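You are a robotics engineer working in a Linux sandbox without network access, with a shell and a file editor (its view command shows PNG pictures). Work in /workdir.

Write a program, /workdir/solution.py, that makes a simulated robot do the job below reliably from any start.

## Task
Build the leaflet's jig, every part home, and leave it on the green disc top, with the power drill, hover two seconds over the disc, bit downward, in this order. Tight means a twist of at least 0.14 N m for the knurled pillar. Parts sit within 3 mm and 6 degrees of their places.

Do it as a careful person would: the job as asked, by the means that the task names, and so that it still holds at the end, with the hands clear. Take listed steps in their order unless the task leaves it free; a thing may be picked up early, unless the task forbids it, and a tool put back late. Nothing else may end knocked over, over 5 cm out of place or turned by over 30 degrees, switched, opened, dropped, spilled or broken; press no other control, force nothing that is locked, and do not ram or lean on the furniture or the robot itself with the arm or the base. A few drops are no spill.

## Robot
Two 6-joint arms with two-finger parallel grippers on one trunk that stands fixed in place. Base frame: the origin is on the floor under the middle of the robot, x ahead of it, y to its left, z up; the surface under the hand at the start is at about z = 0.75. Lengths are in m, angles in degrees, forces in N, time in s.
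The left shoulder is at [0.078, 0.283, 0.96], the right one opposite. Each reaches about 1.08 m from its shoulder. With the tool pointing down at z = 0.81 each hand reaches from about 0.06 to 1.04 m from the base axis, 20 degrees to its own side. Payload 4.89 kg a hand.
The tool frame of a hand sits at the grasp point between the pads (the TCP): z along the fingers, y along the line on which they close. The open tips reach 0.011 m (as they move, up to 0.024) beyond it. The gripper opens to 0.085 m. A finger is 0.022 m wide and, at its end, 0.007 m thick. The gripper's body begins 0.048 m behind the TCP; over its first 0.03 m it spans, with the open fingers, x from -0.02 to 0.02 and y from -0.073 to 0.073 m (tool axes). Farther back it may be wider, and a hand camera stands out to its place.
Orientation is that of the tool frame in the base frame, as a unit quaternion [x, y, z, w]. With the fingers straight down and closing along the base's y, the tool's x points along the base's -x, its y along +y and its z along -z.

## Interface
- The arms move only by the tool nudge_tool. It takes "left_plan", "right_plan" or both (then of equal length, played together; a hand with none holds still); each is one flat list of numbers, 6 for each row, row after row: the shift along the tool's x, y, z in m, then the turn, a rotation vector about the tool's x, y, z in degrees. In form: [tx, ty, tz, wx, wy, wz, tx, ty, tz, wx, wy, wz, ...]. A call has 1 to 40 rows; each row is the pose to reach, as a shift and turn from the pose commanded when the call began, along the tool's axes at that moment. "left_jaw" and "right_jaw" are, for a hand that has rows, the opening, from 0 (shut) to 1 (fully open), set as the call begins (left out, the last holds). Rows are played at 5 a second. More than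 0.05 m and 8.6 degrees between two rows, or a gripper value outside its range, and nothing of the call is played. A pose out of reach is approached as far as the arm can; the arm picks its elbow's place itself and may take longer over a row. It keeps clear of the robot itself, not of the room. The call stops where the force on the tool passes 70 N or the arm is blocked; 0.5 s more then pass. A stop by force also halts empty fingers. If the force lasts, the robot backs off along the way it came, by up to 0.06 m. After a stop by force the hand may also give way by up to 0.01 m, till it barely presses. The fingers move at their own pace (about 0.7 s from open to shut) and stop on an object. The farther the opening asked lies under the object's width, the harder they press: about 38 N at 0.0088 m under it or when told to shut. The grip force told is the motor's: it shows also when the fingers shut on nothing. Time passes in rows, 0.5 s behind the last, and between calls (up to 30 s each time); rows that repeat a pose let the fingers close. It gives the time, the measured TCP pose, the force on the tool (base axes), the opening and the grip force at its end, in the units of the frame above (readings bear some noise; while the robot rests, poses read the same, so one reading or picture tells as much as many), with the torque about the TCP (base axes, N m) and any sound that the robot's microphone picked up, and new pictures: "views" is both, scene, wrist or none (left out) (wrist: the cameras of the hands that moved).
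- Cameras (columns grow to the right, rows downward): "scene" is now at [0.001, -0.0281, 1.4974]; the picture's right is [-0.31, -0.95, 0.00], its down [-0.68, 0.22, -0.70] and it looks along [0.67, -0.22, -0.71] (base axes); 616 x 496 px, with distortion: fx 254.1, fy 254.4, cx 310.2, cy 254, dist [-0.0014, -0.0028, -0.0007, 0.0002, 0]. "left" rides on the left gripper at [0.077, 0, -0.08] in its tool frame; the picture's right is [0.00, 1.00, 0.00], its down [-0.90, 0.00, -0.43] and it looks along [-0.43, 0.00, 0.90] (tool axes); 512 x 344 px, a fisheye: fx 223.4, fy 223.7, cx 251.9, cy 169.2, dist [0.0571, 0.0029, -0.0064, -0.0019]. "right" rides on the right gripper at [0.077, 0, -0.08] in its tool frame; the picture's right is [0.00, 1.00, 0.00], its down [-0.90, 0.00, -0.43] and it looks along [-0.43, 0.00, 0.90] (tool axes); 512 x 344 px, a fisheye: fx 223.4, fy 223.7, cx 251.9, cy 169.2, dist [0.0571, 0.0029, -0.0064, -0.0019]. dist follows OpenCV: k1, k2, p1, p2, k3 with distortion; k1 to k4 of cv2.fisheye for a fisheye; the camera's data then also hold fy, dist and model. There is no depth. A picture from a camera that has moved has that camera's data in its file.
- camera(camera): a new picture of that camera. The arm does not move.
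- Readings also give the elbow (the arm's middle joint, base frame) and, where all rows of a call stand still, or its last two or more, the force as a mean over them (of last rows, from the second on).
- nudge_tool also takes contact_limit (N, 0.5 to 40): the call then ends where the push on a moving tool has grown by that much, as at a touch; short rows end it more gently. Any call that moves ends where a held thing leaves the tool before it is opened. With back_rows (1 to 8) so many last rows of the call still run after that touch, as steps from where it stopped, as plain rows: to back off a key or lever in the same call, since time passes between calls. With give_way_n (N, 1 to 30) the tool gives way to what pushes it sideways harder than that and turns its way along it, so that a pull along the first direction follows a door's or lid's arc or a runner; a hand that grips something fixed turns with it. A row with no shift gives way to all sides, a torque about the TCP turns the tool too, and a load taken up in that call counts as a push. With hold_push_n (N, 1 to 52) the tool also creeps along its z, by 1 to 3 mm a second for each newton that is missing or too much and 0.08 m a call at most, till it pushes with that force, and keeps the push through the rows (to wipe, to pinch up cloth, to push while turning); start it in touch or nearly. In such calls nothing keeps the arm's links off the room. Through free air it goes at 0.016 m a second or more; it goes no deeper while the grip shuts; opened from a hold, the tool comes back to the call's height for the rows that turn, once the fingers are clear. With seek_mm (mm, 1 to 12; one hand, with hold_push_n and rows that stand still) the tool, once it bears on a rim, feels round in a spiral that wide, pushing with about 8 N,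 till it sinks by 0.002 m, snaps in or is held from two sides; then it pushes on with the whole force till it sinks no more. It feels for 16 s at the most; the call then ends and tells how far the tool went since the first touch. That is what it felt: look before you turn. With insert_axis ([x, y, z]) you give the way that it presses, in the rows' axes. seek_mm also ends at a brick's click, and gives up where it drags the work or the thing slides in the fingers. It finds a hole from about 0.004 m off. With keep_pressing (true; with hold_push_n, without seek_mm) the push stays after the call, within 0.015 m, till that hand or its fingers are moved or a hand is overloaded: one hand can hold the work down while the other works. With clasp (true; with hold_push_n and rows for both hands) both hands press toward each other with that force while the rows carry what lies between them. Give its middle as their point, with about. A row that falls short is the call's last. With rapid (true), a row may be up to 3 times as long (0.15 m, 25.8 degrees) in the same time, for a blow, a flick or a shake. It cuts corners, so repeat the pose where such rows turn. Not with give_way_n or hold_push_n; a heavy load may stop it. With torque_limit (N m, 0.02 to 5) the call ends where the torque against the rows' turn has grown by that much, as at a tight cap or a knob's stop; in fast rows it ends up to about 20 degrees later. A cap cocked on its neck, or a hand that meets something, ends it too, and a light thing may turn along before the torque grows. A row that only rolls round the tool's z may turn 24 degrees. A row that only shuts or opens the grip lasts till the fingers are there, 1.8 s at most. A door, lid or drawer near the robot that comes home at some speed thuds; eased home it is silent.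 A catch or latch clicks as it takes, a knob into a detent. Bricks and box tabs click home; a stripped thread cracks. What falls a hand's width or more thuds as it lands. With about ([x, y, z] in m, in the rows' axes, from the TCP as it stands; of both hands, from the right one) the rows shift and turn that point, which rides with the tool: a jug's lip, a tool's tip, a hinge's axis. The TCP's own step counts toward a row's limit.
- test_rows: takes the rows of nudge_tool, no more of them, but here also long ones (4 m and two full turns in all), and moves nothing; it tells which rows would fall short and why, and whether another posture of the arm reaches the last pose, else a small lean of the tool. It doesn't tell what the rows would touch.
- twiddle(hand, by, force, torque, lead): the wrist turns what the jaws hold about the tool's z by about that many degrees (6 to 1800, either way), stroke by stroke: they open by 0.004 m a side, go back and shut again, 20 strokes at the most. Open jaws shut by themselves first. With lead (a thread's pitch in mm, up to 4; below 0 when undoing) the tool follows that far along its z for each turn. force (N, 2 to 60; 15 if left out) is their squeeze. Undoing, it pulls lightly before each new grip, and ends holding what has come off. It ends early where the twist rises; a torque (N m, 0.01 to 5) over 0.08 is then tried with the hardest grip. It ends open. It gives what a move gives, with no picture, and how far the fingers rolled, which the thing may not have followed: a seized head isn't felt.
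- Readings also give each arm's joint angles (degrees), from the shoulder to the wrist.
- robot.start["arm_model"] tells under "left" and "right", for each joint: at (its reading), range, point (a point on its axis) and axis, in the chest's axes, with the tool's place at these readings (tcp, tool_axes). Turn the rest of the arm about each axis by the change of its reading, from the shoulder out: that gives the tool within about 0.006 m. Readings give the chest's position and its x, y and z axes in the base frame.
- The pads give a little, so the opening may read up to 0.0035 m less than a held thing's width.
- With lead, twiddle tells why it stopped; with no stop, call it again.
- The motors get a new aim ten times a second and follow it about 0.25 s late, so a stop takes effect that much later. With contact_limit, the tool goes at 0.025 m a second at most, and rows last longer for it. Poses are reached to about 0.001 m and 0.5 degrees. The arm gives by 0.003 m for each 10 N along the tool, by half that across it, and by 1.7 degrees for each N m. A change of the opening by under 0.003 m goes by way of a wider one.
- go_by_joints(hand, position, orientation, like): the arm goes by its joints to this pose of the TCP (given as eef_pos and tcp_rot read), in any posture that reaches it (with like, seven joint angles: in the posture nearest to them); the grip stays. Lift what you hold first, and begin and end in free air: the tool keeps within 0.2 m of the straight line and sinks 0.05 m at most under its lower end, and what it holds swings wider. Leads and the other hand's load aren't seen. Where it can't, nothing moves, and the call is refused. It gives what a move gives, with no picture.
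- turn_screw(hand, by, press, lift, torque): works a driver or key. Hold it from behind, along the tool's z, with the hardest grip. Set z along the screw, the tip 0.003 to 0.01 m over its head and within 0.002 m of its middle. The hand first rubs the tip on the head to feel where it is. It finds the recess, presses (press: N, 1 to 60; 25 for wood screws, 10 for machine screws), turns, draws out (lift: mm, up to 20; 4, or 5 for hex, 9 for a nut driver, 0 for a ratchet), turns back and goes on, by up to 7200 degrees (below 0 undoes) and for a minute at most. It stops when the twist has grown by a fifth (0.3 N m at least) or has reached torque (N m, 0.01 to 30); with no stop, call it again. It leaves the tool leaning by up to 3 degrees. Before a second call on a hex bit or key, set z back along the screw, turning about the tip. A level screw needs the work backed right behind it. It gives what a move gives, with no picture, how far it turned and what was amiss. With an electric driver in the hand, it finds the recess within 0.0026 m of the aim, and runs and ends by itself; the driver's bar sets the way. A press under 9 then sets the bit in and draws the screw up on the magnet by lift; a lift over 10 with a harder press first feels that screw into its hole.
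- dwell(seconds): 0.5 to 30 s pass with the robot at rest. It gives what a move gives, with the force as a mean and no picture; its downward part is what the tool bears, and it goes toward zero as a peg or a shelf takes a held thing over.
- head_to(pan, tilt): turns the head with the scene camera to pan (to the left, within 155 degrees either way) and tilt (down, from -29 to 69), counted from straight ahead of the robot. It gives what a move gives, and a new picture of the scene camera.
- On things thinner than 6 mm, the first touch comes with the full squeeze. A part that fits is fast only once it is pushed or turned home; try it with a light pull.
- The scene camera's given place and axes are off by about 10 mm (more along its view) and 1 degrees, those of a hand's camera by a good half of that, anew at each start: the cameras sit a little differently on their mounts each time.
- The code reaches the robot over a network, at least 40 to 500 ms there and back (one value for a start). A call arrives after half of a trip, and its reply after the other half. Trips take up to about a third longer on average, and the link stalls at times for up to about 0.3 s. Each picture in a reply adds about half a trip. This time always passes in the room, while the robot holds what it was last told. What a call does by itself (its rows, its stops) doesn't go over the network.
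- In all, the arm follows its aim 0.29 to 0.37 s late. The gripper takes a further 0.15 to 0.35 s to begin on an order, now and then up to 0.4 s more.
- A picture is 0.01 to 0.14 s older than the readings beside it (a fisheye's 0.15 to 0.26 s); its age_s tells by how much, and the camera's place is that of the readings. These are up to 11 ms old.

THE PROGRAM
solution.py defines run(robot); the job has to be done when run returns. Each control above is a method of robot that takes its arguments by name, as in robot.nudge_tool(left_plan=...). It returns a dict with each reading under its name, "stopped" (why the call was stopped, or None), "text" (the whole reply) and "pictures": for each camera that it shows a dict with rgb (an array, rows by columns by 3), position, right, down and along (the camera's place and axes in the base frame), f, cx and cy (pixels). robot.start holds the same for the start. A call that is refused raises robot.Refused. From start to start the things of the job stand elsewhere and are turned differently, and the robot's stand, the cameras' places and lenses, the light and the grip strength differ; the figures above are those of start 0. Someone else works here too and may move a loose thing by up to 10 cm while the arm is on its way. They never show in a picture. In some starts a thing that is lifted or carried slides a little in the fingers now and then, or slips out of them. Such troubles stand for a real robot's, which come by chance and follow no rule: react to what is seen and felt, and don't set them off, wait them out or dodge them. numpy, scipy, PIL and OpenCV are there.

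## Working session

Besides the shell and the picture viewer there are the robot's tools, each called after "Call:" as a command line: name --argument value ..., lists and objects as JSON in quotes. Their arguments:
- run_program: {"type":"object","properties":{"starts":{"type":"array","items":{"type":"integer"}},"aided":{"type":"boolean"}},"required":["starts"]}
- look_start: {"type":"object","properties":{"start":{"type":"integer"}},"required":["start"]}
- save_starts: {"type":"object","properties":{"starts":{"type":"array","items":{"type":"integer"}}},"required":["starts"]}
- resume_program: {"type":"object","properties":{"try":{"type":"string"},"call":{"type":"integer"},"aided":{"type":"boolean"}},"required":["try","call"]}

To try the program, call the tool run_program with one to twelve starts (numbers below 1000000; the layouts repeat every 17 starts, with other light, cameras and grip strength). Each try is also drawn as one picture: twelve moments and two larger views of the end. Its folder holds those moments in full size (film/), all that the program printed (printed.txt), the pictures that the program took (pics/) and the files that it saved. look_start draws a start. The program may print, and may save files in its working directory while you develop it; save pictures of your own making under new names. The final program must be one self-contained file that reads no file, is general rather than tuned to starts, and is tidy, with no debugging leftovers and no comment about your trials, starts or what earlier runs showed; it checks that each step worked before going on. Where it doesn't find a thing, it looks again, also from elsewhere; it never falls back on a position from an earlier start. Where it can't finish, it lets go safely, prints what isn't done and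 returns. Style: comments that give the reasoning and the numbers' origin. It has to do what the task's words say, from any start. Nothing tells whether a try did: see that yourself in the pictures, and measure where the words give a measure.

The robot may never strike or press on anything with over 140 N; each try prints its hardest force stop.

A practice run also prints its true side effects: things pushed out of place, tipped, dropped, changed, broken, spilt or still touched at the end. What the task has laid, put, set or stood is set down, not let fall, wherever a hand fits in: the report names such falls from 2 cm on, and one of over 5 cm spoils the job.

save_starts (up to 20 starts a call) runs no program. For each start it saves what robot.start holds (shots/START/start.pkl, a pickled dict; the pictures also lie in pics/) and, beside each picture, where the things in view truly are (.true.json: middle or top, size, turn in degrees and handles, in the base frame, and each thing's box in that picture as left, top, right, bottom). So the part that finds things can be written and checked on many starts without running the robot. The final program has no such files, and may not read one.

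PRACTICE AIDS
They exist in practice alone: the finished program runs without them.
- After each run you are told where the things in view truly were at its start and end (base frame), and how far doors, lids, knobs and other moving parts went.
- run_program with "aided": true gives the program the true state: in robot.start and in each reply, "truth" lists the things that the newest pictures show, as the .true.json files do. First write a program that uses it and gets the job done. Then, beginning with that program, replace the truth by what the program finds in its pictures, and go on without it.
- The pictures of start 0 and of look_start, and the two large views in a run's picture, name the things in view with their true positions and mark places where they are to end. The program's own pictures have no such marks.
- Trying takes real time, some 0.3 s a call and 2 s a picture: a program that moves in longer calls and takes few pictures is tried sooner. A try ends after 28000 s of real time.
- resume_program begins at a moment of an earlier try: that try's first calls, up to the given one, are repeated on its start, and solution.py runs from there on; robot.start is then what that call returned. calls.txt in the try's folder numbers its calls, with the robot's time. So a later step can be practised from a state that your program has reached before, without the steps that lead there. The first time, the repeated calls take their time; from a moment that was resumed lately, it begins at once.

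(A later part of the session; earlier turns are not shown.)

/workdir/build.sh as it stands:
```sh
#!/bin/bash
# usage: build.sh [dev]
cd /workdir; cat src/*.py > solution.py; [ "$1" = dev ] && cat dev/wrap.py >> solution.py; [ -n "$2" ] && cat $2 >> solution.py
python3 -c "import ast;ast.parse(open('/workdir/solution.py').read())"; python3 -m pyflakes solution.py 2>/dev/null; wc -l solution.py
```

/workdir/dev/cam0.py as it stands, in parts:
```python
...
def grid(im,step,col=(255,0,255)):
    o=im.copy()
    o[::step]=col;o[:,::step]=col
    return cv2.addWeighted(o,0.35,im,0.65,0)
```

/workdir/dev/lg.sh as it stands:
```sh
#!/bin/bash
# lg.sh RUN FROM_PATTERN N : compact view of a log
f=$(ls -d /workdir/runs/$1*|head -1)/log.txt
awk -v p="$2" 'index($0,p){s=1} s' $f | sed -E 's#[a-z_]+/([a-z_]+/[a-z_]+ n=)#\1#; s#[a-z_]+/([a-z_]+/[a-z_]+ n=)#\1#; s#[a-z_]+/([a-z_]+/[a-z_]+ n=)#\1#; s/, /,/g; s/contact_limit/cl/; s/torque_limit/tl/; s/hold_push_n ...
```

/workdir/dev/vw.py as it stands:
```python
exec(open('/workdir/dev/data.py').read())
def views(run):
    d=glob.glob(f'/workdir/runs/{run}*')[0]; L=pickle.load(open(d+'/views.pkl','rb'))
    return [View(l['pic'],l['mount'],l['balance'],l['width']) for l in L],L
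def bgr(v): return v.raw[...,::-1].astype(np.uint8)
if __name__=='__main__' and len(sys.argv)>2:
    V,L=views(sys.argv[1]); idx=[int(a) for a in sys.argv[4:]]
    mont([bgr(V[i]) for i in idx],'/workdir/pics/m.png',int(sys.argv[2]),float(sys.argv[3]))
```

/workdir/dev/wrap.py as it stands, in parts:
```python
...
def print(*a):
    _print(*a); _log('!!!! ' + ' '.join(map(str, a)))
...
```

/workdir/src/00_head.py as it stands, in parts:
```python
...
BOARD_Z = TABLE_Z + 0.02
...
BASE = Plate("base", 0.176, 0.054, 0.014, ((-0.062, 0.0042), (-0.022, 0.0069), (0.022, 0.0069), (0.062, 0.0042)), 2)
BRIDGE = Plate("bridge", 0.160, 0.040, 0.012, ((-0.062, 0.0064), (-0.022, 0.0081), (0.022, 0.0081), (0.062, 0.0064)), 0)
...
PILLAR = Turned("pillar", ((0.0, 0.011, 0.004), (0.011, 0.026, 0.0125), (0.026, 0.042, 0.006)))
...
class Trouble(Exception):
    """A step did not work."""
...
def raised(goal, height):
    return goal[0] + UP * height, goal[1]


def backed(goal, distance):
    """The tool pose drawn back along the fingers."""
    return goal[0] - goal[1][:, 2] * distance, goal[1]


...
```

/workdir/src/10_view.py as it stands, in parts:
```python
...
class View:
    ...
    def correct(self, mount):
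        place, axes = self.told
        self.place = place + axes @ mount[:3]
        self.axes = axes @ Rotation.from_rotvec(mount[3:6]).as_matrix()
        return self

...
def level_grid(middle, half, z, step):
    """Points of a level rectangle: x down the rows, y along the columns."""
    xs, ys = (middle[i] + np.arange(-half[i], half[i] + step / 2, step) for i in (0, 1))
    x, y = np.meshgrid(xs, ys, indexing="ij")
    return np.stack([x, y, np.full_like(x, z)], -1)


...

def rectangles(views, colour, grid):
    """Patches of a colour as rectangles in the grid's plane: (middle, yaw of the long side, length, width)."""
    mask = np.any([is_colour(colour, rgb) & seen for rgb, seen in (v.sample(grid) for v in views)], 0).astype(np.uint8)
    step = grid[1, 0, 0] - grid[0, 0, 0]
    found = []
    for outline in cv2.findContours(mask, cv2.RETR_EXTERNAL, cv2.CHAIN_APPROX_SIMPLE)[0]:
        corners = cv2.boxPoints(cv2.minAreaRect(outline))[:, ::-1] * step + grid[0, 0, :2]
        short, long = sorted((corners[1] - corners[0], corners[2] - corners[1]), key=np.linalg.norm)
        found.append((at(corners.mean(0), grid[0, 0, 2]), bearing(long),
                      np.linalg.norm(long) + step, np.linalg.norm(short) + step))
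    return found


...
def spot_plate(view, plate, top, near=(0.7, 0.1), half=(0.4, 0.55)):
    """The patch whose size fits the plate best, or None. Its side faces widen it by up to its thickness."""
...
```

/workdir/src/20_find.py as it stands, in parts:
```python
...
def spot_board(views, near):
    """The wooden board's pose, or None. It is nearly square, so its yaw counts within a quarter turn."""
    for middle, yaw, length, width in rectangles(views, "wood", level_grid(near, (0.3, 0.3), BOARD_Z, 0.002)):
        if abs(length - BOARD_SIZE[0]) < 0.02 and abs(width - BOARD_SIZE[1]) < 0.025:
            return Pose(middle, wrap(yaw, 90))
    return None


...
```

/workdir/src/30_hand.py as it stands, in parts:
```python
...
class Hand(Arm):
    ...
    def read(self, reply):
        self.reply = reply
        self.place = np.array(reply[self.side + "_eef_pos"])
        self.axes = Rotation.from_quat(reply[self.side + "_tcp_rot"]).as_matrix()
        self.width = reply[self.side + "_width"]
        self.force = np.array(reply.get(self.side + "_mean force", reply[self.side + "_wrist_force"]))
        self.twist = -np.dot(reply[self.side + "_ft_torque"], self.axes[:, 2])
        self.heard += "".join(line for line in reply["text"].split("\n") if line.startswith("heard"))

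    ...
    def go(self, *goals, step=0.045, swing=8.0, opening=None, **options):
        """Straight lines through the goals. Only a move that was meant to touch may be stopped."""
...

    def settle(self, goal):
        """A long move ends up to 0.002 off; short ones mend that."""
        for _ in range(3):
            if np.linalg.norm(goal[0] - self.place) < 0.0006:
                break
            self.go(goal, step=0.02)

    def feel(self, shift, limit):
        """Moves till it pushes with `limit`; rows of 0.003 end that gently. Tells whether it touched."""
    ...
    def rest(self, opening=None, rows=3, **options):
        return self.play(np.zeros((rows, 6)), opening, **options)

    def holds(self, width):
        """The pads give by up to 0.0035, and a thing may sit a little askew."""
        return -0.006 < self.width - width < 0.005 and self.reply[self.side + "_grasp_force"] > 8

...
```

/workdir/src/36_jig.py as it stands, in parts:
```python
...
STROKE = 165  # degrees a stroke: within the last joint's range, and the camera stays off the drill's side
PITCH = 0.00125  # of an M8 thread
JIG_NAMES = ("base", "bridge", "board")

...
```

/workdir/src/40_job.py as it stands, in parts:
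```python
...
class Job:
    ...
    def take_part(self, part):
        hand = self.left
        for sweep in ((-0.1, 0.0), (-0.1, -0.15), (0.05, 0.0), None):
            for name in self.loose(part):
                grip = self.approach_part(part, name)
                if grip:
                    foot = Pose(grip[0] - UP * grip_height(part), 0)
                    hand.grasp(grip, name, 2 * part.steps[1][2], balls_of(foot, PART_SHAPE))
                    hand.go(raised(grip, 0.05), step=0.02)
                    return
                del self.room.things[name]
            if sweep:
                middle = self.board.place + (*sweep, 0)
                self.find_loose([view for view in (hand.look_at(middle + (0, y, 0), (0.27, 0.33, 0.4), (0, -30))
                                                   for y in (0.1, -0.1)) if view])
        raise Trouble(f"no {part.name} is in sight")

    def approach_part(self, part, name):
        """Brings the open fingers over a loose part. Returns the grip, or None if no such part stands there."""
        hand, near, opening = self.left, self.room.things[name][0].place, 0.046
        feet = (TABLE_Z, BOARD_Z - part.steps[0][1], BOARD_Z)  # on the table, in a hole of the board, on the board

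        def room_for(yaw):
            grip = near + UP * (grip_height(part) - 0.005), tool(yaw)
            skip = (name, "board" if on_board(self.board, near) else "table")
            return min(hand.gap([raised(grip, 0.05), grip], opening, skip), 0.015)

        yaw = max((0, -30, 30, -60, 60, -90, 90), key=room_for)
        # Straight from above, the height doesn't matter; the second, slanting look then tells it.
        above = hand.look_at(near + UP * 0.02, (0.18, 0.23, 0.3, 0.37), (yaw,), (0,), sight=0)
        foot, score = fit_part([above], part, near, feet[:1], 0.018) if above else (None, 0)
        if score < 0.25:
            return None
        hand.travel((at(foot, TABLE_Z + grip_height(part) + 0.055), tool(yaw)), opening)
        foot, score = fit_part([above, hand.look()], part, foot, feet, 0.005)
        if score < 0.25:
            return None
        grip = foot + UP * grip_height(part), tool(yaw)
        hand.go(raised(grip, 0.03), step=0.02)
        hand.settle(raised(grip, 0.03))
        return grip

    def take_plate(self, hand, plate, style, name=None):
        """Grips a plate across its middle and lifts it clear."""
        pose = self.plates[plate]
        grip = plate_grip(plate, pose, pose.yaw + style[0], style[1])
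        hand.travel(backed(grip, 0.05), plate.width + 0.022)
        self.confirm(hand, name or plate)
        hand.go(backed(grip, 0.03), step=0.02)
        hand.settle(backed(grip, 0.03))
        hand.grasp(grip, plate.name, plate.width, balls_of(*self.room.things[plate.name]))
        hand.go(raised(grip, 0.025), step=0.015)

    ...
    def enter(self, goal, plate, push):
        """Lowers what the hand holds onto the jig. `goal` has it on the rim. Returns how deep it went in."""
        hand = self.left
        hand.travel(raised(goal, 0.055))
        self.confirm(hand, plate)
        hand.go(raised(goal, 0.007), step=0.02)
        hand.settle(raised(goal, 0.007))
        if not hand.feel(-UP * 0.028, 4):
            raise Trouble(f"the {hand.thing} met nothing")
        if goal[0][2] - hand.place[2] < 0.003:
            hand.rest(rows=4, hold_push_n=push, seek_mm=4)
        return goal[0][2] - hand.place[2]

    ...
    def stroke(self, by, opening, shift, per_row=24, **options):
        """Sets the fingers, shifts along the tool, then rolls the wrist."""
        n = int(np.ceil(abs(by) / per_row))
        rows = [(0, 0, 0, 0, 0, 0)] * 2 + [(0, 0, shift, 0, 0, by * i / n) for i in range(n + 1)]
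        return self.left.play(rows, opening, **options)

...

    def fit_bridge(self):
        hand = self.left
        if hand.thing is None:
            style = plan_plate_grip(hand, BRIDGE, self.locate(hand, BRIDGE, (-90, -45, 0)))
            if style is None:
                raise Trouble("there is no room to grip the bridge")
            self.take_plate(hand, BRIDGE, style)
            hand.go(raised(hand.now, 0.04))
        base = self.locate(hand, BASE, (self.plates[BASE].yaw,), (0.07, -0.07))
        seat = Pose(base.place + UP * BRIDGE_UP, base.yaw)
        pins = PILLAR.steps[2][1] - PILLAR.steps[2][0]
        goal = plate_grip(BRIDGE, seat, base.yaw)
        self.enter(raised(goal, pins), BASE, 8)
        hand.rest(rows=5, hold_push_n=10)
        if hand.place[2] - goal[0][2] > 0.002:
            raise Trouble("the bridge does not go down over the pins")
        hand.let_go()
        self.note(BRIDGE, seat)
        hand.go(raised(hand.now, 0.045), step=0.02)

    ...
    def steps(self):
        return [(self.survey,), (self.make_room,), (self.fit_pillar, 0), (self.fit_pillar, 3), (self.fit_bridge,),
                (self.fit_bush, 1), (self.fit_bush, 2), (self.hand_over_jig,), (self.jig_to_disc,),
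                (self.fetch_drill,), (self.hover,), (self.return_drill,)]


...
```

```bash
cd /workdir && python3 - <<'EOF'
import re
def sub(path, a, b, count=1):
    s=open(path).read()
    assert a in s, (path, a)
    open(path,'w').write(s.replace(a,b) if count==0 else s.replace(a,b,count))
sub('src/30_hand.py','self.twist = -np.dot(','self.twist = np.dot(')
sub('src/30_hand.py','''    def settle(self, goal):
        """A long move ends up to 0.002 off; short ones mend that."""
        for _ in range(3):
            if np.linalg.norm(goal[0] - self.place) < 0.0006:
                break
            self.go(goal, step=0.02)

''','')
sub('src/40_job.py','''        hand.settle(raised(grip, 0.03))
        return grip''','''        return grip''')
sub('src/40_job.py','''        hand.settle(backed(grip, 0.03))
''','')
sub('src/40_job.py','''        hand.go(raised(goal, 0.007), step=0.02)
        hand.settle(raised(goal, 0.007))
''','''        hand.go(raised(goal, 0.007), step=0.015)
''')
sub('src/40_job.py','''            hand.settle(raised(grip, 0.03))
            hand.feel''','''            hand.go(raised(grip, 0.03), step=0.02)
            hand.feel''')
s=open('src/40_job.py').read()
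a=s.index('        hand = self.left\n        for _ in range(13):'); b=s.index('    def fit_bridge')
s=s[:a]+'''        hand = self.left
        for _ in range(14):
            seated = self.stroke(STROKE, 0.0, 0.0015, torque_limit=0.1)
            if not hand.holds(2 * PILLAR.steps[1][2]):
                raise Trouble("the pillar is not between the fingers")
            if not seated:
                self.stroke(-STROKE, 0.036, -0.0015)
                continue
            hand.rest(0.036)
            hand.go(grip, swing=8.5)
            # 0.14 N m is asked for; the rest is for the sensor's noise. A weak grip slips just under the limit.
            if self.stroke(45, 0.0, 0.003, 2.5, torque_limit=0.2) or hand.twist > 0.17:
                return
            self.stroke(-45, 0.036, -0.003)
        raise Trouble("the pillar does not come tight")

'''+s[b:]
open('src/40_job.py','w').write(s)
sub('src/36_jig.py','PITCH = 0.00125  # of an M8 thread\n','')
sub('src/10_view.py','''    step = grid[1, 0, 0] - grid[0, 0, 0]
    found = []''','''    mask = cv2.morphologyEx(mask, cv2.MORPH_OPEN, np.ones((4, 4), np.uint8))  # drops specks on the grate's bars
    step = grid[1, 0, 0] - grid[0, 0, 0]
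    found = []''')
sub('src/10_view.py','np.ones((4, 4), np.uint8))','np.ones((5, 5), np.uint8))')
EOF
cat > dev/p7.py <<'EOF'
exec(open('/workdir/dev/vw.py').read().split("if __name__")[0])
V,L=views('011')
for l in L[:12]: print(l['who'],end=' | ')
print()
vs=V[4:9]
for v in vs: v.correct(L[20]['mount'])
print(spot_board(vs,np.array([.72,.26,0])), [np.round(r[2:],3) for r in rectangles(vs,'wood',level_grid((.72,.26),(.3,.3),BOARD_Z,.002))])
for v in vs: print([spot_plate(v,p,BOARD_Z+p.thick) for p in (BASE,BRIDGE)])
EOF
python3 dev/p7.py; ./build.sh dev
```

```text
survey/find_disc/look_at | survey/find_disc/look_at | survey/look_at | survey/look_at | survey/look_at | survey/look_at | survey/look_at | survey/look_at | survey/look_at | survey/find_disc/look_at | survey/find_disc/look_at | survey/look_at | 
Pose(place=array([0.742, 0.259, 0.77 ]), yaw=0.0) [array([0.268, 0.246])]
[Pose(place=array([0.816, 0.259, 0.784]), yaw=90.0), Pose(place=array([0.733, 0.26 , 0.782]), yaw=90.0)]
[Pose(place=array([0.816, 0.261, 0.784]), yaw=90.0), Pose(place=array([0.733, 0.262, 0.782]), yaw=90.0)]
[Pose(place=array([0.816, 0.261, 0.784]), yaw=90.0), Pose(place=array([0.733, 0.26 , 0.782]), yaw=90.0)]
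[Pose(place=array([0.816, 0.262, 0.784]), yaw=90.0), None]
[None, None]
1363 solution.py
```

```bash
cd /workdir && python3 - <<'EOF'
def sub(path, a, b):
    s=open(path).read()
    assert a in s, (path, a)
    open(path,'w').write(s.replace(a,b,1))
sub('src/10_view.py','''    mask = cv2.morphologyEx(mask, cv2.MORPH_OPEN, np.ones((5, 5), np.uint8))  # drops specks on the grate's bars
''','''    mask = cv2.morphologyEx(mask, cv2.MORPH_OPEN, np.ones((speck, speck), np.uint8))
''')
sub('src/10_view.py','''def rectangles(views, colour, grid):
    """Patches of a colour as rectangles in the grid's plane: (middle, yaw of the long side, length, width)."""''','''def rectangles(views, colour, grid, speck=1):
    """Patches of a colour as rectangles in the grid's plane: (middle, yaw of the long side, length, width).

    What is thinner than `speck` steps of the grid is left out.
    """''')
sub('src/20_find.py','''    for middle, yaw, length, width in rectangles(views, "wood", level_grid(near, (0.3, 0.3), BOARD_Z, 0.002)):''','''    grid = level_grid(near, (0.3, 0.3), BOARD_Z, 0.002)
    for middle, yaw, length, width in rectangles(views, "wood", grid, 5):  # the grate's bars glint in its colour''')
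EOF
./build.sh dev
```

```text
1367 solution.py
```

Call:
run_program --starts '[1,6,0]' --aided true

```text
start 1: the program crashed; ended at 253 s after 102 calls; force stops 0; side effects: jig pillar0 is still touched; picture: runs/012_start1/film.png
truly, at the start (base frame, m): green disc top top [0.822, -0.344, 0.997], turned 1.0 degrees; jig base middle [0.815, 0.26, 0.777], turned -90.0 degrees; jig bridge middle [0.732, 0.26, 0.776], turned -90.0 degrees; knurled pillar middle [0.542, 0.134, 0.771], turned -170.0 degrees; drill bush middle [0.544, 0.301, 0.762], turned 20.0 degrees; knurled pillar middle [0.538, 0.374, 0.771], turned 143.0 degrees; drill bush middle [0.655, 0.165, 0.77], turned 0.0 degrees; power drill middle [0.978, 0.063, 0.888], turned 176.0 degrees; round green disc middle [0.823, -0.344, 0.888], turned 1.0 degrees
truly, at the end (base frame, m): green disc top top [0.822, -0.344, 0.997], turned 1.0 degrees; jig base middle [0.818, 0.262, 0.777], turned -88.0 degrees; jig bridge middle [0.732, 0.26, 0.776], turned -90.0 degrees; knurled pillar middle [0.816, 0.206, 0.824], turned -106.0 degrees; drill bush middle [0.544, 0.301, 0.762], turned 20.0 degrees; knurled pillar middle [0.815, 0.324, 0.794], turned 177.0 degrees; drill bush middle [0.655, 0.165, 0.77], turned 0.0 degrees; power drill middle [0.978, 0.063, 0.888], turned 176.0 degrees; round green disc middle [0.823, -0.344, 0.888], turned 1.0 degrees; jig board middle [0.74, 0.26, 0.76], turned -90.0 degrees; battery release button middle [0.9, 0.068, 0.787], turned to -0.0 degrees (shut 0.0, open 12.0); drill chuck middle [0.853, 0.071, 0.948], turned to 0.0 degrees (shut 0.0, open 360.0); drill torque collar middle [0.891, 0.068, 0.948], turned to 240.0 degrees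 (shut 0.0, open 240.0); drill trigger middle [0.946, 0.065, 0.897], slid to -0.0 (shut 0.0, open 0.009); drill battery middle [0.96, 0.064, 0.776], turned 176.0 degrees; drill direction switch middle [0.967, 0.058, 0.915], slid to 0.005 (shut -0.005, open 0.005)
truly, parts that move: drill chuck turns from 0 (shut) to 360 (open) degrees: 0 at the start, 0 to 0 on the way, 0 at the end; drill torque collar turns from 0 (shut) to 240 (open) degrees: 240 at the start, 240 to 240 on the way, 240 at the end; drill speed switch slides from 0 (shut) to 12 (open) mm: 0 at the start, 0 to 0 on the way, 0 at the end; drill trigger slides from 0 (shut) to 9 (open) mm: -0 at the start, -0 to -0 on the way, -0 at the end; battery release button turns from 0 (shut) to 12 (open) degrees: -0 at the start, -0 to -0 on the way, -0 at the end; drill direction switch slides from -5 (shut) to 5 (open) mm: 5 at the start, 5 to 5 on the way, 5 at the end
fit pillar: the fingers missed the pillar 1
fit pillar: the pillar did not find its hole
fit pillar: the base is not in sight
fit pillar: the pillar did not find its hole
fit pillar: the base is not in sight
Not done: fit pillar, fit bridge, fit bush, fit bush, hand over jig, jig to disc, fetch drill, hover, return drill
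Traceback (most recent call last):
  File "solution.py", line 1365, in run
    try: _run(robot)
         ~~~~^^^^^^^
  File "solution.py", line 1312, in run
    job.park(job.left)
    ~~~~~~~~^^^^^^^^^^
  File "solution.py", line 879, in park
    hand.travel(goal)
    ~~~~~~~~~~~^^^^^^
  File "solution.py", line 640, in travel
    raise Trouble(f"the {self.side} hand has no clear way")
<run_path>.Trouble: the left hand has no clear way

start 6: the program ran to its end; ended at 424 s after 192 calls; force stops 0; side effects: none; picture: runs/012_start6/film.png
truly, at the start (base frame, m): green disc top top [0.712, -0.388, 0.997], turned 0.0 degrees; jig base middle [0.715, 0.26, 0.777], turned -90.0 degrees; jig bridge middle [0.632, 0.26, 0.776], turned -90.0 degrees; knurled pillar middle [0.554, 0.035, 0.771], turned 152.0 degrees; drill bush middle [0.477, 0.119, 0.762], turned 41.0 degrees; knurled pillar middle [0.469, 0.288, 0.771], turned -160.0 degrees; drill bush middle [0.555, 0.165, 0.77], turned 0.0 degrees; power drill middle [0.806, 0.046, 0.888], turned 164.0 degrees; round green disc middle [0.713, -0.388, 0.888], turned 0.0 degrees; drill chuck middle [0.686, 0.081, 0.948], turned to 0.0 degrees (shut 0.0, open 360.0)
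truly, at the end (base frame, m): green disc top top [0.712, -0.388, 0.997], turned 0.0 degrees; jig base middle [0.722, -0.48, 1.004], turned -178.0 degrees; jig bridge middle [0.721, -0.479, 1.032], turned -178.0 degrees; knurled pillar middle [0.66, -0.481, 1.022], turned 103.0 degrees; drill bush middle [0.699, -0.48, 1.038], turned -139.0 degrees; knurled pillar middle [0.784, -0.478, 1.022], turned 151.0 degrees; drill bush middle [0.743, -0.479, 1.038], turned -179.0 degrees; power drill middle [0.806, 0.046, 0.888], turned 164.0 degrees; round green disc middle [0.713, -0.388, 0.888], turned 0.0 degrees
truly, parts that move: drill chuck turns from 0 (shut) to 360 (open) degrees: 0 at the start, 0 to 0 on the way, 0 at the end; drill torque collar turns from 0 (shut) to 240 (open) degrees: 240 at the start, 240 to 240 on the way, 240 at the end; drill speed switch slides from 0 (shut) to 12 (open) mm: 0 at the start, 0 to 0 on the way, 0 at the end; drill trigger slides from 0 (shut) to 9 (open) mm: -0 at the start, -0 to -0 on the way, -0 at the end; battery release button turns from 0 (shut) to 12 (open) degrees: -0 at the start, -0 to -0 on the way, -0 at the end; drill direction switch slides from -5 (shut) to 5 (open) mm: 5 at the start, 5 to 5 on the way, 5 at the end
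fetch drill: there is no place for the drill that the right hand reaches
fetch drill: there is no place for the drill that the right hand reaches
fetch drill: there is no place for the drill that the right hand reaches
fetch drill: there is no place for the drill that the right hand reaches
Not done: fetch drill, hover, return drill

start 0: the program ran to its end; ended at 212 s after 96 calls; force stops 0; side effects: none; picture: runs/012_start0/film.png
truly, at the start (base frame, m): green disc top top [0.735, -0.425, 0.997], turned -1.0 degrees; jig base middle [0.715, 0.26, 0.777], turned -90.0 degrees; jig bridge middle [0.632, 0.26, 0.776], turned -90.0 degrees; knurled pillar middle [0.555, 0.355, 0.78], turned 0.0 degrees; drill bush middle [0.521, 0.032, 0.762], turned 64.0 degrees; knurled pillar middle [0.463, 0.342, 0.771], turned 148.0 degrees; drill bush middle [0.448, 0.207, 0.762], turned -125.0 degrees; power drill middle [0.861, 0.141, 0.888], turned 173.0 degrees; round green disc middle [0.736, -0.425, 0.888], turned -1.0 degrees
truly, at the end (base frame, m): green disc top top [0.735, -0.425, 0.997], turned -1.0 degrees; jig base middle [0.698, 0.322, 0.777], turned -95.0 degrees; jig bridge middle [0.632, 0.26, 0.776], turned -90.0 degrees; knurled pillar middle [0.597, 0.346, 0.791], turned -22.0 degrees; drill bush middle [0.521, 0.032, 0.762], turned 64.0 degrees; knurled pillar middle [0.703, 0.383, 0.794], turned -177.0 degrees; drill bush middle [0.448, 0.207, 0.762], turned -125.0 degrees; power drill middle [0.861, 0.141, 0.888], turned 173.0 degrees; round green disc middle [0.736, -0.425, 0.888], turned -1.0 degrees
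truly, parts that move: drill chuck turns from 0 (shut) to 360 (open) degrees: 0 at the start, 0 to 0 on the way, 0 at the end; drill torque collar turns from 0 (shut) to 240 (open) degrees: 240 at the start, 240 to 240 on the way, 240 at the end; drill speed switch slides from 0 (shut) to 12 (open) mm: 0 at the start, 0 to 0 on the way, 0 at the end; drill trigger slides from 0 (shut) to 9 (open) mm: -0 at the start, -0 to -0 on the way, -0 at the end; battery release button turns from 0 (shut) to 12 (open) degrees: -0 at the start, -0 to -0 on the way, -0 at the end; drill direction switch slides from -5 (shut) to 5 (open) mm: 5 at the start, 5 to 5 on the way, 5 at the end
fit pillar: the pillar 2 slipped out of the fingers
fit pillar: the left hand has no clear way
fit pillar: the left hand has no clear way
fit pillar: the left hand has no clear way
Not done: fit pillar, fit bridge, fit bush, fit bush, hand over jig, jig to disc, fetch drill, hover, return drill
```

```bash
cd /workdir && grep -n "====\|!!!!" runs/012_start1/log.txt; dev/lg.sh 012_start1 "==== fit_pillar (0" 24 200
```

```text
1:==== survey () t=0.0
44:==== make_room () t=42.1
45:==== fit_pillar (0,) t=42.1
57:!!!! fit pillar: the fingers missed the pillar 1
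108:==== fit_pillar (3,) t=148.3
141:!!!! fit pillar: the pillar did not find its hole
143:!!!! fit pillar: the base is not in sight
157:!!!! fit pillar: the pillar did not find its hole
159:!!!! fit pillar: the base is not in sight
160:!!!! Not done: fit pillar, fit bridge, fit bush, fit bush, hand over jig, jig to disc, fetch drill, hover, return drill
==== fit_pillar (0,) t=42.1
47.0 l travel/go n=7  p=[0.6167,0.1357,0.8797] yaw=-0.1 lean=0.3 F=[0.5,0.4,0.2] T=[0.02,-0.01,-0.02] w=0.0854 g=0.0 
      fit_part [0.5426,0.1353,0.75] 0.64
48.6 l travel/go n=3 0.046 p=[0.543,0.1345,0.8384] yaw=-0.0 lean=0.4 F=[0.6,0.3,0.9] T=[0.03,0.01,-0.02] w=0.0463 g=0.0 
        TRUE knurled pillar [0.618,0.103,0.763] yaw -76.0 tilt 111
      fit_part [0.5422,0.1373,0.77] 0.50
50.0 l approach_part/go n=2  p=[0.543,0.1381,0.8373] yaw=-0.0 lean=0.3 F=[-0.1,-0.2,0.5] T=[0.02,0.02,0.01] w=0.0463 g=0.0 
53.1 l feel/go n=12 {'cl': 6} p=[0.5433,0.137,0.8054] yaw=-0.0 lean=0.3 F=[-0.1,0.9,0.2] T=[0.0,0.02,-0.01] w=0.0463 g=0.1 
55.0 l grasp/rest n=3 0.0 p=[0.5433,0.1369,0.8053] yaw=-0.0 lean=0.3 F=[-0.3,-0.1,-0.1] T=[-0.02,0.02,0.0] w=0.0001 g=16.1 
56.8 l grasp/rest n=3 0.045 p=[0.5433,0.1369,0.8053] yaw=-0.0 lean=0.3 F=[0.1,0.0,0.0] T=[0.03,0.0,-0.03] w=0.0447 g=0.1 
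!!!! fit pillar: the fingers missed the pillar 1
58.4 l withdraw/go n=4  p=[0.544,0.1369,0.8522] yaw=-0.0 lean=0.3 F=[0.3,0.1,0.4] T=[0.0,-0.02,0.0] w=0.0447 g=0.0 
59.9 l travel/go n=3  p=[0.6178,0.1387,0.8735] yaw=-0.1 lean=0.4 F=[0.9,0.4,0.1] T=[-0.04,-0.01,-0.01] w=0.0447 g=0.0 
        TRUE knurled pillar [0.617,0.103,0.763] yaw -70.0 tilt 116
      fit_part [0.531,0.1425,0.75] 0.17
62.5 l travel/go n=7  p=[0.6156,0.3696,0.8761] yaw=-0.0 lean=0.4 F=[-0.5,0.4,-0.2] T=[0.0,0.0,-0.03] w=0.0447 g=0.1 
      fit_part [0.5401,0.3748,0.75] 0.72
64.7 l travel/go n=3 0.046 p=[0.5368,0.3759,0.8413] yaw=0.2 lean=0.4 F=[0.1,0.5,-0.6] T=[0.0,0.02,0.0] w=0.0456 g=0.0 
      fit_part [0.5393,0.3748,0.75] 0.67
66.3 l approach_part/go n=3  p=[0.5411,0.3736,0.8179] yaw=0.3 lean=0.2 F=[-0.4,0.3,-0.8] T=[0.02,0.01,0.03] w=0.0456 g=0.2 
69.4 l feel/go n=12 {'cl': 6} p=[0.5408,0.376,0.7863] yaw=0.3 lean=0.1 F=[0.5,0.3,-0.4] T=[-0.01,-0.01,-0.02] w=0.0456 g=0.1 
71.2 l grasp/rest n=3 0.0 p=[0.5407,0.376,0.7863] yaw=0.1 lean=0.2 F=[-0.1,-0.3,0.1] T=[0.0,-0.01,0.01] w=0.025 g=21.5 
72.7 l take_part/go n=4  p=[0.5372,0.3766,0.8389] yaw=0.1 lean=0.1 F=[-0.5,-0.2,-1.4] T=[0.01,-0.01,-0.03] w=0.025 g=21.9 
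75.3 l travel/go n=9  p=[0.8643,0.2574,0.8696] yaw=-0.5 lean=0.4 F=[-0.5,-0.7,-0.7] T=[0.02,0.03,0.01] w=0.025 g=21.9 
```

View /workdir/runs/012_start1/film.png

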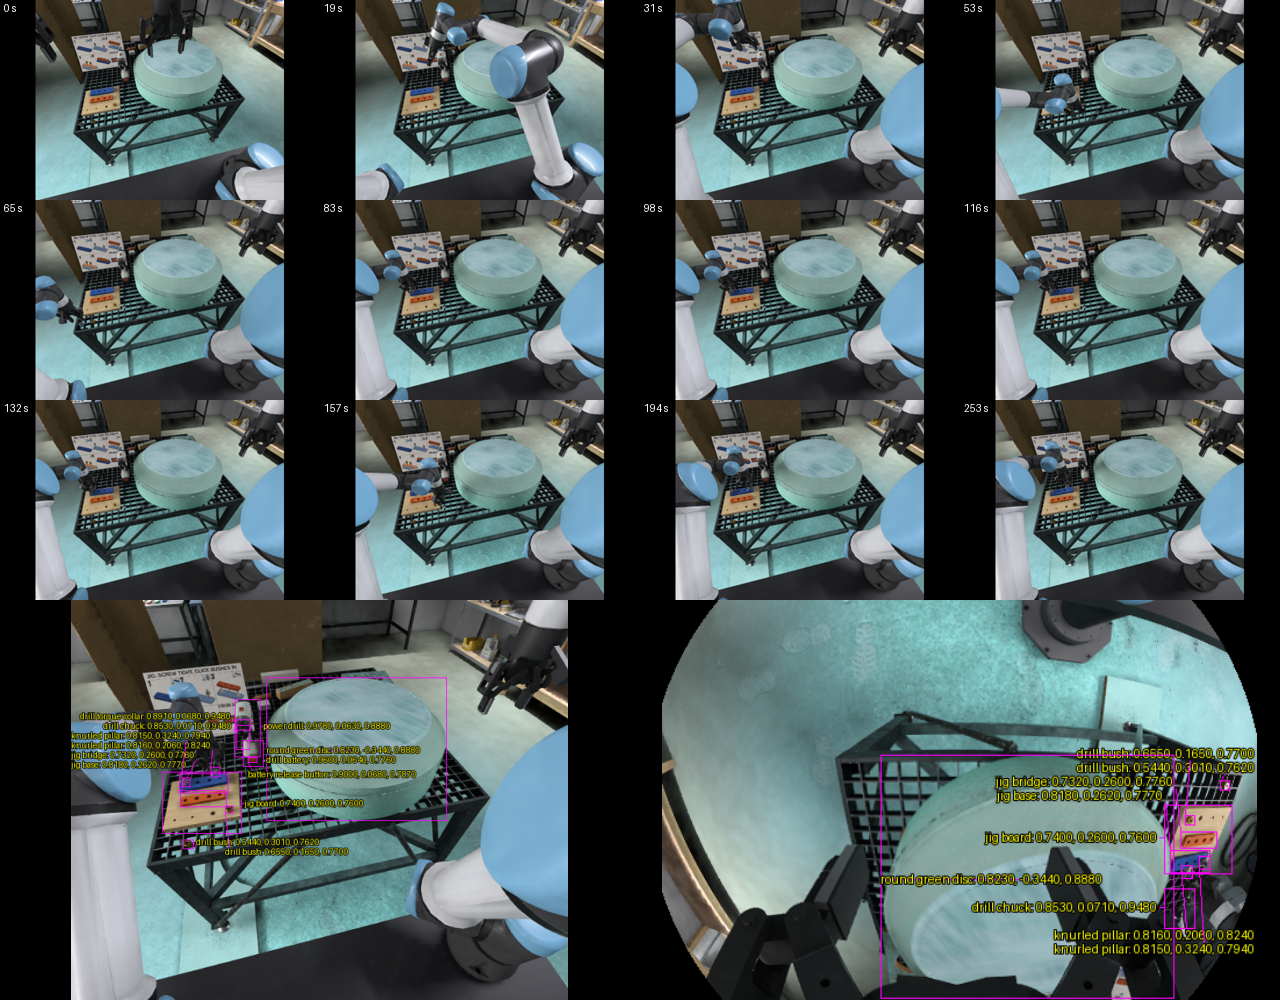

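```bash
cd /workdir && grep -n "view \|TRUE knurled" runs/012_start1/log.txt | sed -n 12,60p | cut -c1-110; dev/lg.sh 012_start1 "==== fit_pillar (3" 50 200 | grep -v "TRUE"
```

```text
39:      view 9 survey/look_at
41:      view 10 survey/look_at
47:      view 11 fit_pillar/take_part/approach_part/look_at
50:      view 12 fit_pillar/take_part/approach_part
51:        TRUE knurled pillar [0.618, 0.103, 0.763] yaw -76.0 tilt 111
60:      view 13 fit_pillar/take_part/approach_part/look_at
61:        TRUE knurled pillar [0.617, 0.103, 0.763] yaw -70.0 tilt 116
64:      view 14 fit_pillar/take_part/approach_part/look_at
67:      view 15 fit_pillar/take_part/approach_part
74:      view 16 fit_pillar/locate/look_at
75:        TRUE knurled pillar [0.862, 0.257, 0.854] yaw 143.0 tilt 2
79:      view 17 fit_pillar/enter/confirm
80:        TRUE knurled pillar [0.814, 0.321, 0.861] yaw 174.0 tilt 1
110:      view 18 fit_pillar/take_part/look_at
112:        TRUE knurled pillar [0.815, 0.324, 0.794] yaw 177.0 tilt 0
114:      view 19 fit_pillar/take_part/look_at
115:        TRUE knurled pillar [0.617, 0.103, 0.763] yaw -70.0 tilt 116
119:      view 20 fit_pillar/take_part/approach_part/look_at
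122:      view 21 fit_pillar/take_part/approach_part
129:      view 22 fit_pillar/locate/look_at
130:        TRUE knurled pillar [0.888, 0.294, 0.844] yaw -159.0 tilt 116
134:      view 23 fit_pillar/enter/confirm
135:        TRUE knurled pillar [0.816, 0.209, 0.849] yaw -100.0 tilt 115
136:        TRUE knurled pillar [0.815, 0.324, 0.794] yaw 177.0 tilt 0
146:      view 24 fit_pillar/locate/look_at
147:        TRUE knurled pillar [0.862, 0.33, 0.847] yaw -132.0 tilt 115
151:      view 25 fit_pillar/enter/confirm
152:        TRUE knurled pillar [0.816, 0.204, 0.852] yaw -102.0 tilt 115
==== fit_pillar (3,) t=148.3
150.3 l travel/go n=5  p=[0.6698,0.3597,0.9579] yaw=-0.2 lean=0.2 F=[-0.6,-0.5,0.2] T=[-0.01,0.0,-0.01] w=0.0394 g=0.0 
152.4 l travel/go n=6  p=[0.6722,0.1635,0.953] yaw=-0.1 lean=0.3 F=[0.4,0.4,0.5] T=[0.03,-0.01,0.02] w=0.0394 g=0.0 
      spot_parts [([0.617,0.114],0.52),([0.835,0.323],0.49),([0.887,0.156],0.38),([0.91,0.11],0.35),([0.893,0.111],0.33)]
      spot_parts [([0.656,0.167],0.8),([0.547,0.302],0.61)]
155.4 l travel/go n=9  p=[0.6551,0.1775,0.8762] yaw=60.3 lean=0.2 F=[-0.3,0.0,0.0] T=[0.02,0.01,-0.02] w=0.0394 g=0.0 
      fit_part [0.6212,0.1032,0.75] 0.59
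157.0 l travel/go n=3 0.046 p=[0.6193,0.1032,0.8412] yaw=60.2 lean=0.4 F=[-0.8,0.0,0.2] T=[0.03,0.01,-0.02] w=0.0457 g=0.1 
      fit_part [0.6212,0.1032,0.75] 0.58
158.6 l approach_part/go n=3  p=[0.6219,0.1022,0.817] yaw=59.7 lean=0.3 F=[-0.5,1.0,-0.7] T=[0.0,0.0,-0.02] w=0.0457 g=0.1 
161.7 l feel/go n=12 {'cl': 6} p=[0.6231,0.1034,0.7886] yaw=59.7 lean=0.3 F=[-0.1,0.3,0.5] T=[-0.03,-0.03,0.06] w=0.0457 g=0.1 
163.6 l grasp/rest n=3 0.0 p=[0.6232,0.1033,0.7888] yaw=59.7 lean=0.3 F=[0.2,-0.3,0.2] T=[0.01,0.0,0.0] w=0.0285 g=21.5 
165.1 l take_part/go n=4  p=[0.62,0.1019,0.8367] yaw=60.3 lean=0.3 F=[0.2,-0.7,-0.2] T=[0.0,0.01,0.0] w=0.0285 g=21.9 
170.2 l travel/go n=18  p=[0.8878,0.2873,0.8702] yaw=-29.9 lean=0.1 F=[0.0,0.8,-0.9] T=[0.0,0.0,0.0] w=0.0285 g=21.0 
      fit_plates [('base','[0.8187,0.2623,0.784] -87.8')]  share 0.76
      fit_plates [('base','[0.8187,0.2623,0.784] 92.2')]  share 0.75
173.4 l travel/go n=9  p=[0.8215,0.2053,0.8755] yaw=29.5 lean=0.2 F=[-0.2,0.5,-0.8] T=[0.0,-0.02,-0.01] w=0.0285 g=22.2 
      fit_plates [('base','[0.8186,0.2629,0.784] -88.0')]  share 0.43
175.2 l enter/go n=5  p=[0.8211,0.1988,0.8282] yaw=30.1 lean=0.3 F=[0.6,0.1,-0.4] T=[0.03,-0.02,0.01] w=0.0285 g=21.9 
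176.6 l feel/go n=11 {'cl': 4} p=[0.821,0.1979,0.823] yaw=30.1 lean=0.2 F=[0.3,-0.4,1.0] T=[-0.01,-0.05,0.03] w=0.0285 g=21.5 ["stopped in row 4 (left hand): the force on the tool changed by as much a
193.8 l enter/rest n=4 {'push': 6,'seek_mm': 4} p=[0.8219,0.199,0.822] yaw=30.5 lean=0.3 F=[0.0,-0.2,5.2] T=[-0.06,0.07,0.03] w=0.0285 g=22.1 ['the left tool went since the first touch: [0.0015,0.0007
!!!! fit pillar: the pillar did not find its hole
195.1 l withdraw/go n=3  p=[0.823,0.2011,0.8481] yaw=30.5 lean=0.1 F=[-0.2,0.1,-0.8] T=[0.01,-0.02,-0.01] w=0.0285 g=22.4 
!!!! fit pillar: the base is not in sight
226.4 l withdraw/go n=3  p=[0.8226,0.1992,0.8777] yaw=30.5 lean=0.1 F=[0.4,-0.2,-1.0] T=[0.0,-0.02,-0.02] w=0.0285 g=21.1 
228.7 l travel/go n=7  p=[0.8655,0.3236,0.8723] yaw=-0.1 lean=0.1 F=[-0.5,-0.6,-1.3] T=[0.0,-0.01,0.0] w=0.0285 g=21.6 
      fit_plates [('base','[0.8189,0.2624,0.784] -87.8')]  share 0.76
      fit_plates [('base','[0.8189,0.2624,0.784] 92.2')]  share 0.76
230.9 l travel/go n=5  p=[0.8214,0.2,0.8772] yaw=29.9 lean=0.1 F=[0.3,0.2,-0.4] T=[-0.01,-0.01,0.01] w=0.0285 g=21.9 
      fit_plates [('base','[0.8189,0.2629,0.784] -87.6')]  share 0.41
232.7 l enter/go n=5  p=[0.8216,0.2005,0.828] yaw=29.9 lean=0.1 F=[0.2,-0.6,-0.3] T=[0.01,-0.03,-0.02] w=0.0285 g=21.8 
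234.1 l feel/go n=11 {'cl': 4} p=[0.8211,0.2009,0.8224] yaw=29.9 lean=0.1 F=[1.1,-0.9,1.6] T=[0.0,0.0,0.0] w=0.0285 g=21.6 ["stopped in row 4 (left hand): the force on the tool changed by as much as w
251.4 l enter/rest n=4 {'push': 6,'seek_mm': 4} p=[0.8216,0.2013,0.8218] yaw=30.7 lean=0.1 F=[0.1,-0.5,5.2] T=[-0.03,0.07,0.05] w=0.0285 g=21.5 ['the left tool went since the first touch: [0.0005,0.00
!!!! fit pillar: the pillar did not find its hole
252.7 l withdraw/go n=3  p=[0.8223,0.2026,0.8489] yaw=29.7 lean=0.1 F=[-0.5,0.7,-1.0] T=[0.01,-0.02,-0.01] w=0.0285 g=21.9 
!!!! fit pillar: the base is not in sight
!!!! Not done: fit pillar,fit bridge,fit bush,fit bush,hand over jig,jig to disc,fetch drill,hover,return drill
```

```bash
cd /workdir && python3 dev/vw.py 012_start1 3 1.0 11 12 13 20 21 23; grep -n "====\|!!!!" runs/012_start0/log.txt;  dev/lg.sh 012_start0 "==== fit_pillar (3" 34 190
```

```text
1:==== survey () t=0.0
45:==== make_room () t=48.1
61:==== fit_pillar (0,) t=79.2
109:==== fit_pillar (3,) t=177.1
124:!!!! fit pillar: the pillar 2 slipped out of the fingers
136:!!!! fit pillar: the left hand has no clear way
140:!!!! fit pillar: the left hand has no clear way
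144:!!!! fit pillar: the left hand has no clear way
145:!!!! Not done: fit pillar, fit bridge, fit bush, fit bush, hand over jig, jig to disc, fetch drill, hover, return drill
==== fit_pillar (3,) t=177.1
179.0 l travel/go n=5  p=[0.6298,0.3552,0.8754] yaw=0.1 lean=0.1 F=[0.5,-0.1,0.1] T=[0.0,0.02,-0.04] w=0.0395 g=0.0 
        TRUE jig base [0.698,0.322,0.777] yaw -95.0 tilt 0
        TRUE knurled pillar [0.555,0.355,0.78] yaw 0.0 tilt 0
        TRUE knurled pillar [0.703,0.383,0.794] yaw -177.0 tilt 0
      fit_part [0.5543,0.3544,0.75] 0.60
180.9 l travel/go n=3 0.046 p=[0.5542,0.3533,0.8422] yaw=0.1 lean=0.1 F=[-0.6,0.1,-0.4] T=[0.0,0.0,0.0] w=0.0455 g=0.0 
      fit_part [0.5543,0.354,0.759] 0.59
182.6 l approach_part/go n=2  p=[0.5546,0.3543,0.8263] yaw=0.1 lean=0.1 F=[0.4,-0.4,0.3] T=[-0.01,0.01,-0.01] w=0.0455 g=0.0 
185.8 l feel/go n=12 {'cl': 6} p=[0.5538,0.3541,0.7962] yaw=0.1 lean=0.1 F=[-0.3,0.2,1.1] T=[-0.02,-0.02,0.01] w=0.0455 g=0.0 
187.7 l grasp/rest n=3 0.0 p=[0.5538,0.3541,0.7963] yaw=0.1 lean=0.1 F=[0.2,-0.0,0.0] T=[-0.04,0.02,0.0] w=0.0247 g=37.9 
189.3 l take_part/go n=4  p=[0.5537,0.3532,0.8455] yaw=0.1 lean=0.1 F=[-0.7,0.4,-0.1] T=[0.04,0.0,0.02] w=0.0247 g=38.1 
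192.4 l travel/go n=11  p=[0.7458,0.3175,0.936] yaw=-0.5 lean=0.3 F=[-2.0,-1.6,1.7] T=[0.11,-0.17,-0.02] w=0.0 g=19.4 ['heard: thud','stopped in row 10 (left hand): the held thing left the t
!!!! fit pillar: the pillar 2 slipped out of the fingers
194.5 l travel/go n=6  p=[0.5712,0.3615,0.9523] yaw=0.2 lean=0.3 F=[0.0,-0.3,0.1] T=[-0.02,0.0,0.02] w=0.0 g=19.2 
        TRUE knurled pillar [0.597,0.346,0.791] yaw -22.0 tilt 0
196.8 l travel/go n=6  p=[0.5687,0.1597,0.9575] yaw=-0.3 lean=0.0 F=[0.2,-0.3,0.5] T=[-0.01,0.05,-0.03] w=0.0 g=19.3 
      spot_parts [([0.718,0.402],0.53),([0.809,0.17],0.5),([0.763,0.143],0.48),([0.769,0.185],0.48),([0.601,0.348],0.46)]
      spot_parts [([0.449,0.209],0.65),([0.52,0.035],0.53),([0.553,0.225],0.18),([0.551,0.168],0.18)]
201.1 l travel/go n=12  p=[0.8398,0.1435,1.064] yaw=0.0 lean=0.3 F=[-0.6,0.0,-0.2] T=[0.01,0.03,-0.03] w=0.0 g=19.6 
        TRUE leaflet [1.127,0.166,0.883] yaw -93.0 tilt 0
      fit_part [0.7599,0.1566,0.75] 0.33
!!!! fit pillar: the left hand has no clear way
203.7 l travel/go n=2  p=[0.8393,0.1426,1.0653] yaw=0.1 lean=0.2 F=[-0.1,0.5,0.0] T=[0.02,0.0,0.0] w=0.0 g=19.1 
      fit_part [0.7447,0.1498,0.75] 0.36
!!!! fit pillar: the left hand has no clear way
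206.3 l travel/go n=2  p=[0.8405,0.1424,1.0654] yaw=0.1 lean=0.2 F=[0.6,0.3,0.3] T=[0.01,0.01,0.0] w=0.0 g=19.2 
      fit_part [0.7447,0.1502,0.75] 0.35
!!!! fit pillar: the left hand has no clear way
!!!! Not done: fit pillar,fit bridge,fit bush,fit bush,hand over jig,jig to disc,fetch drill,hover,return drill
211.5 l travel/go n=14  p=[0.4197,0.52,1.199] yaw=0.0 lean=0.2 F=[-0.9,0.1,-0.7] T=[-0.01,0.01,-0.03] w=0.0 g=19.8 
```

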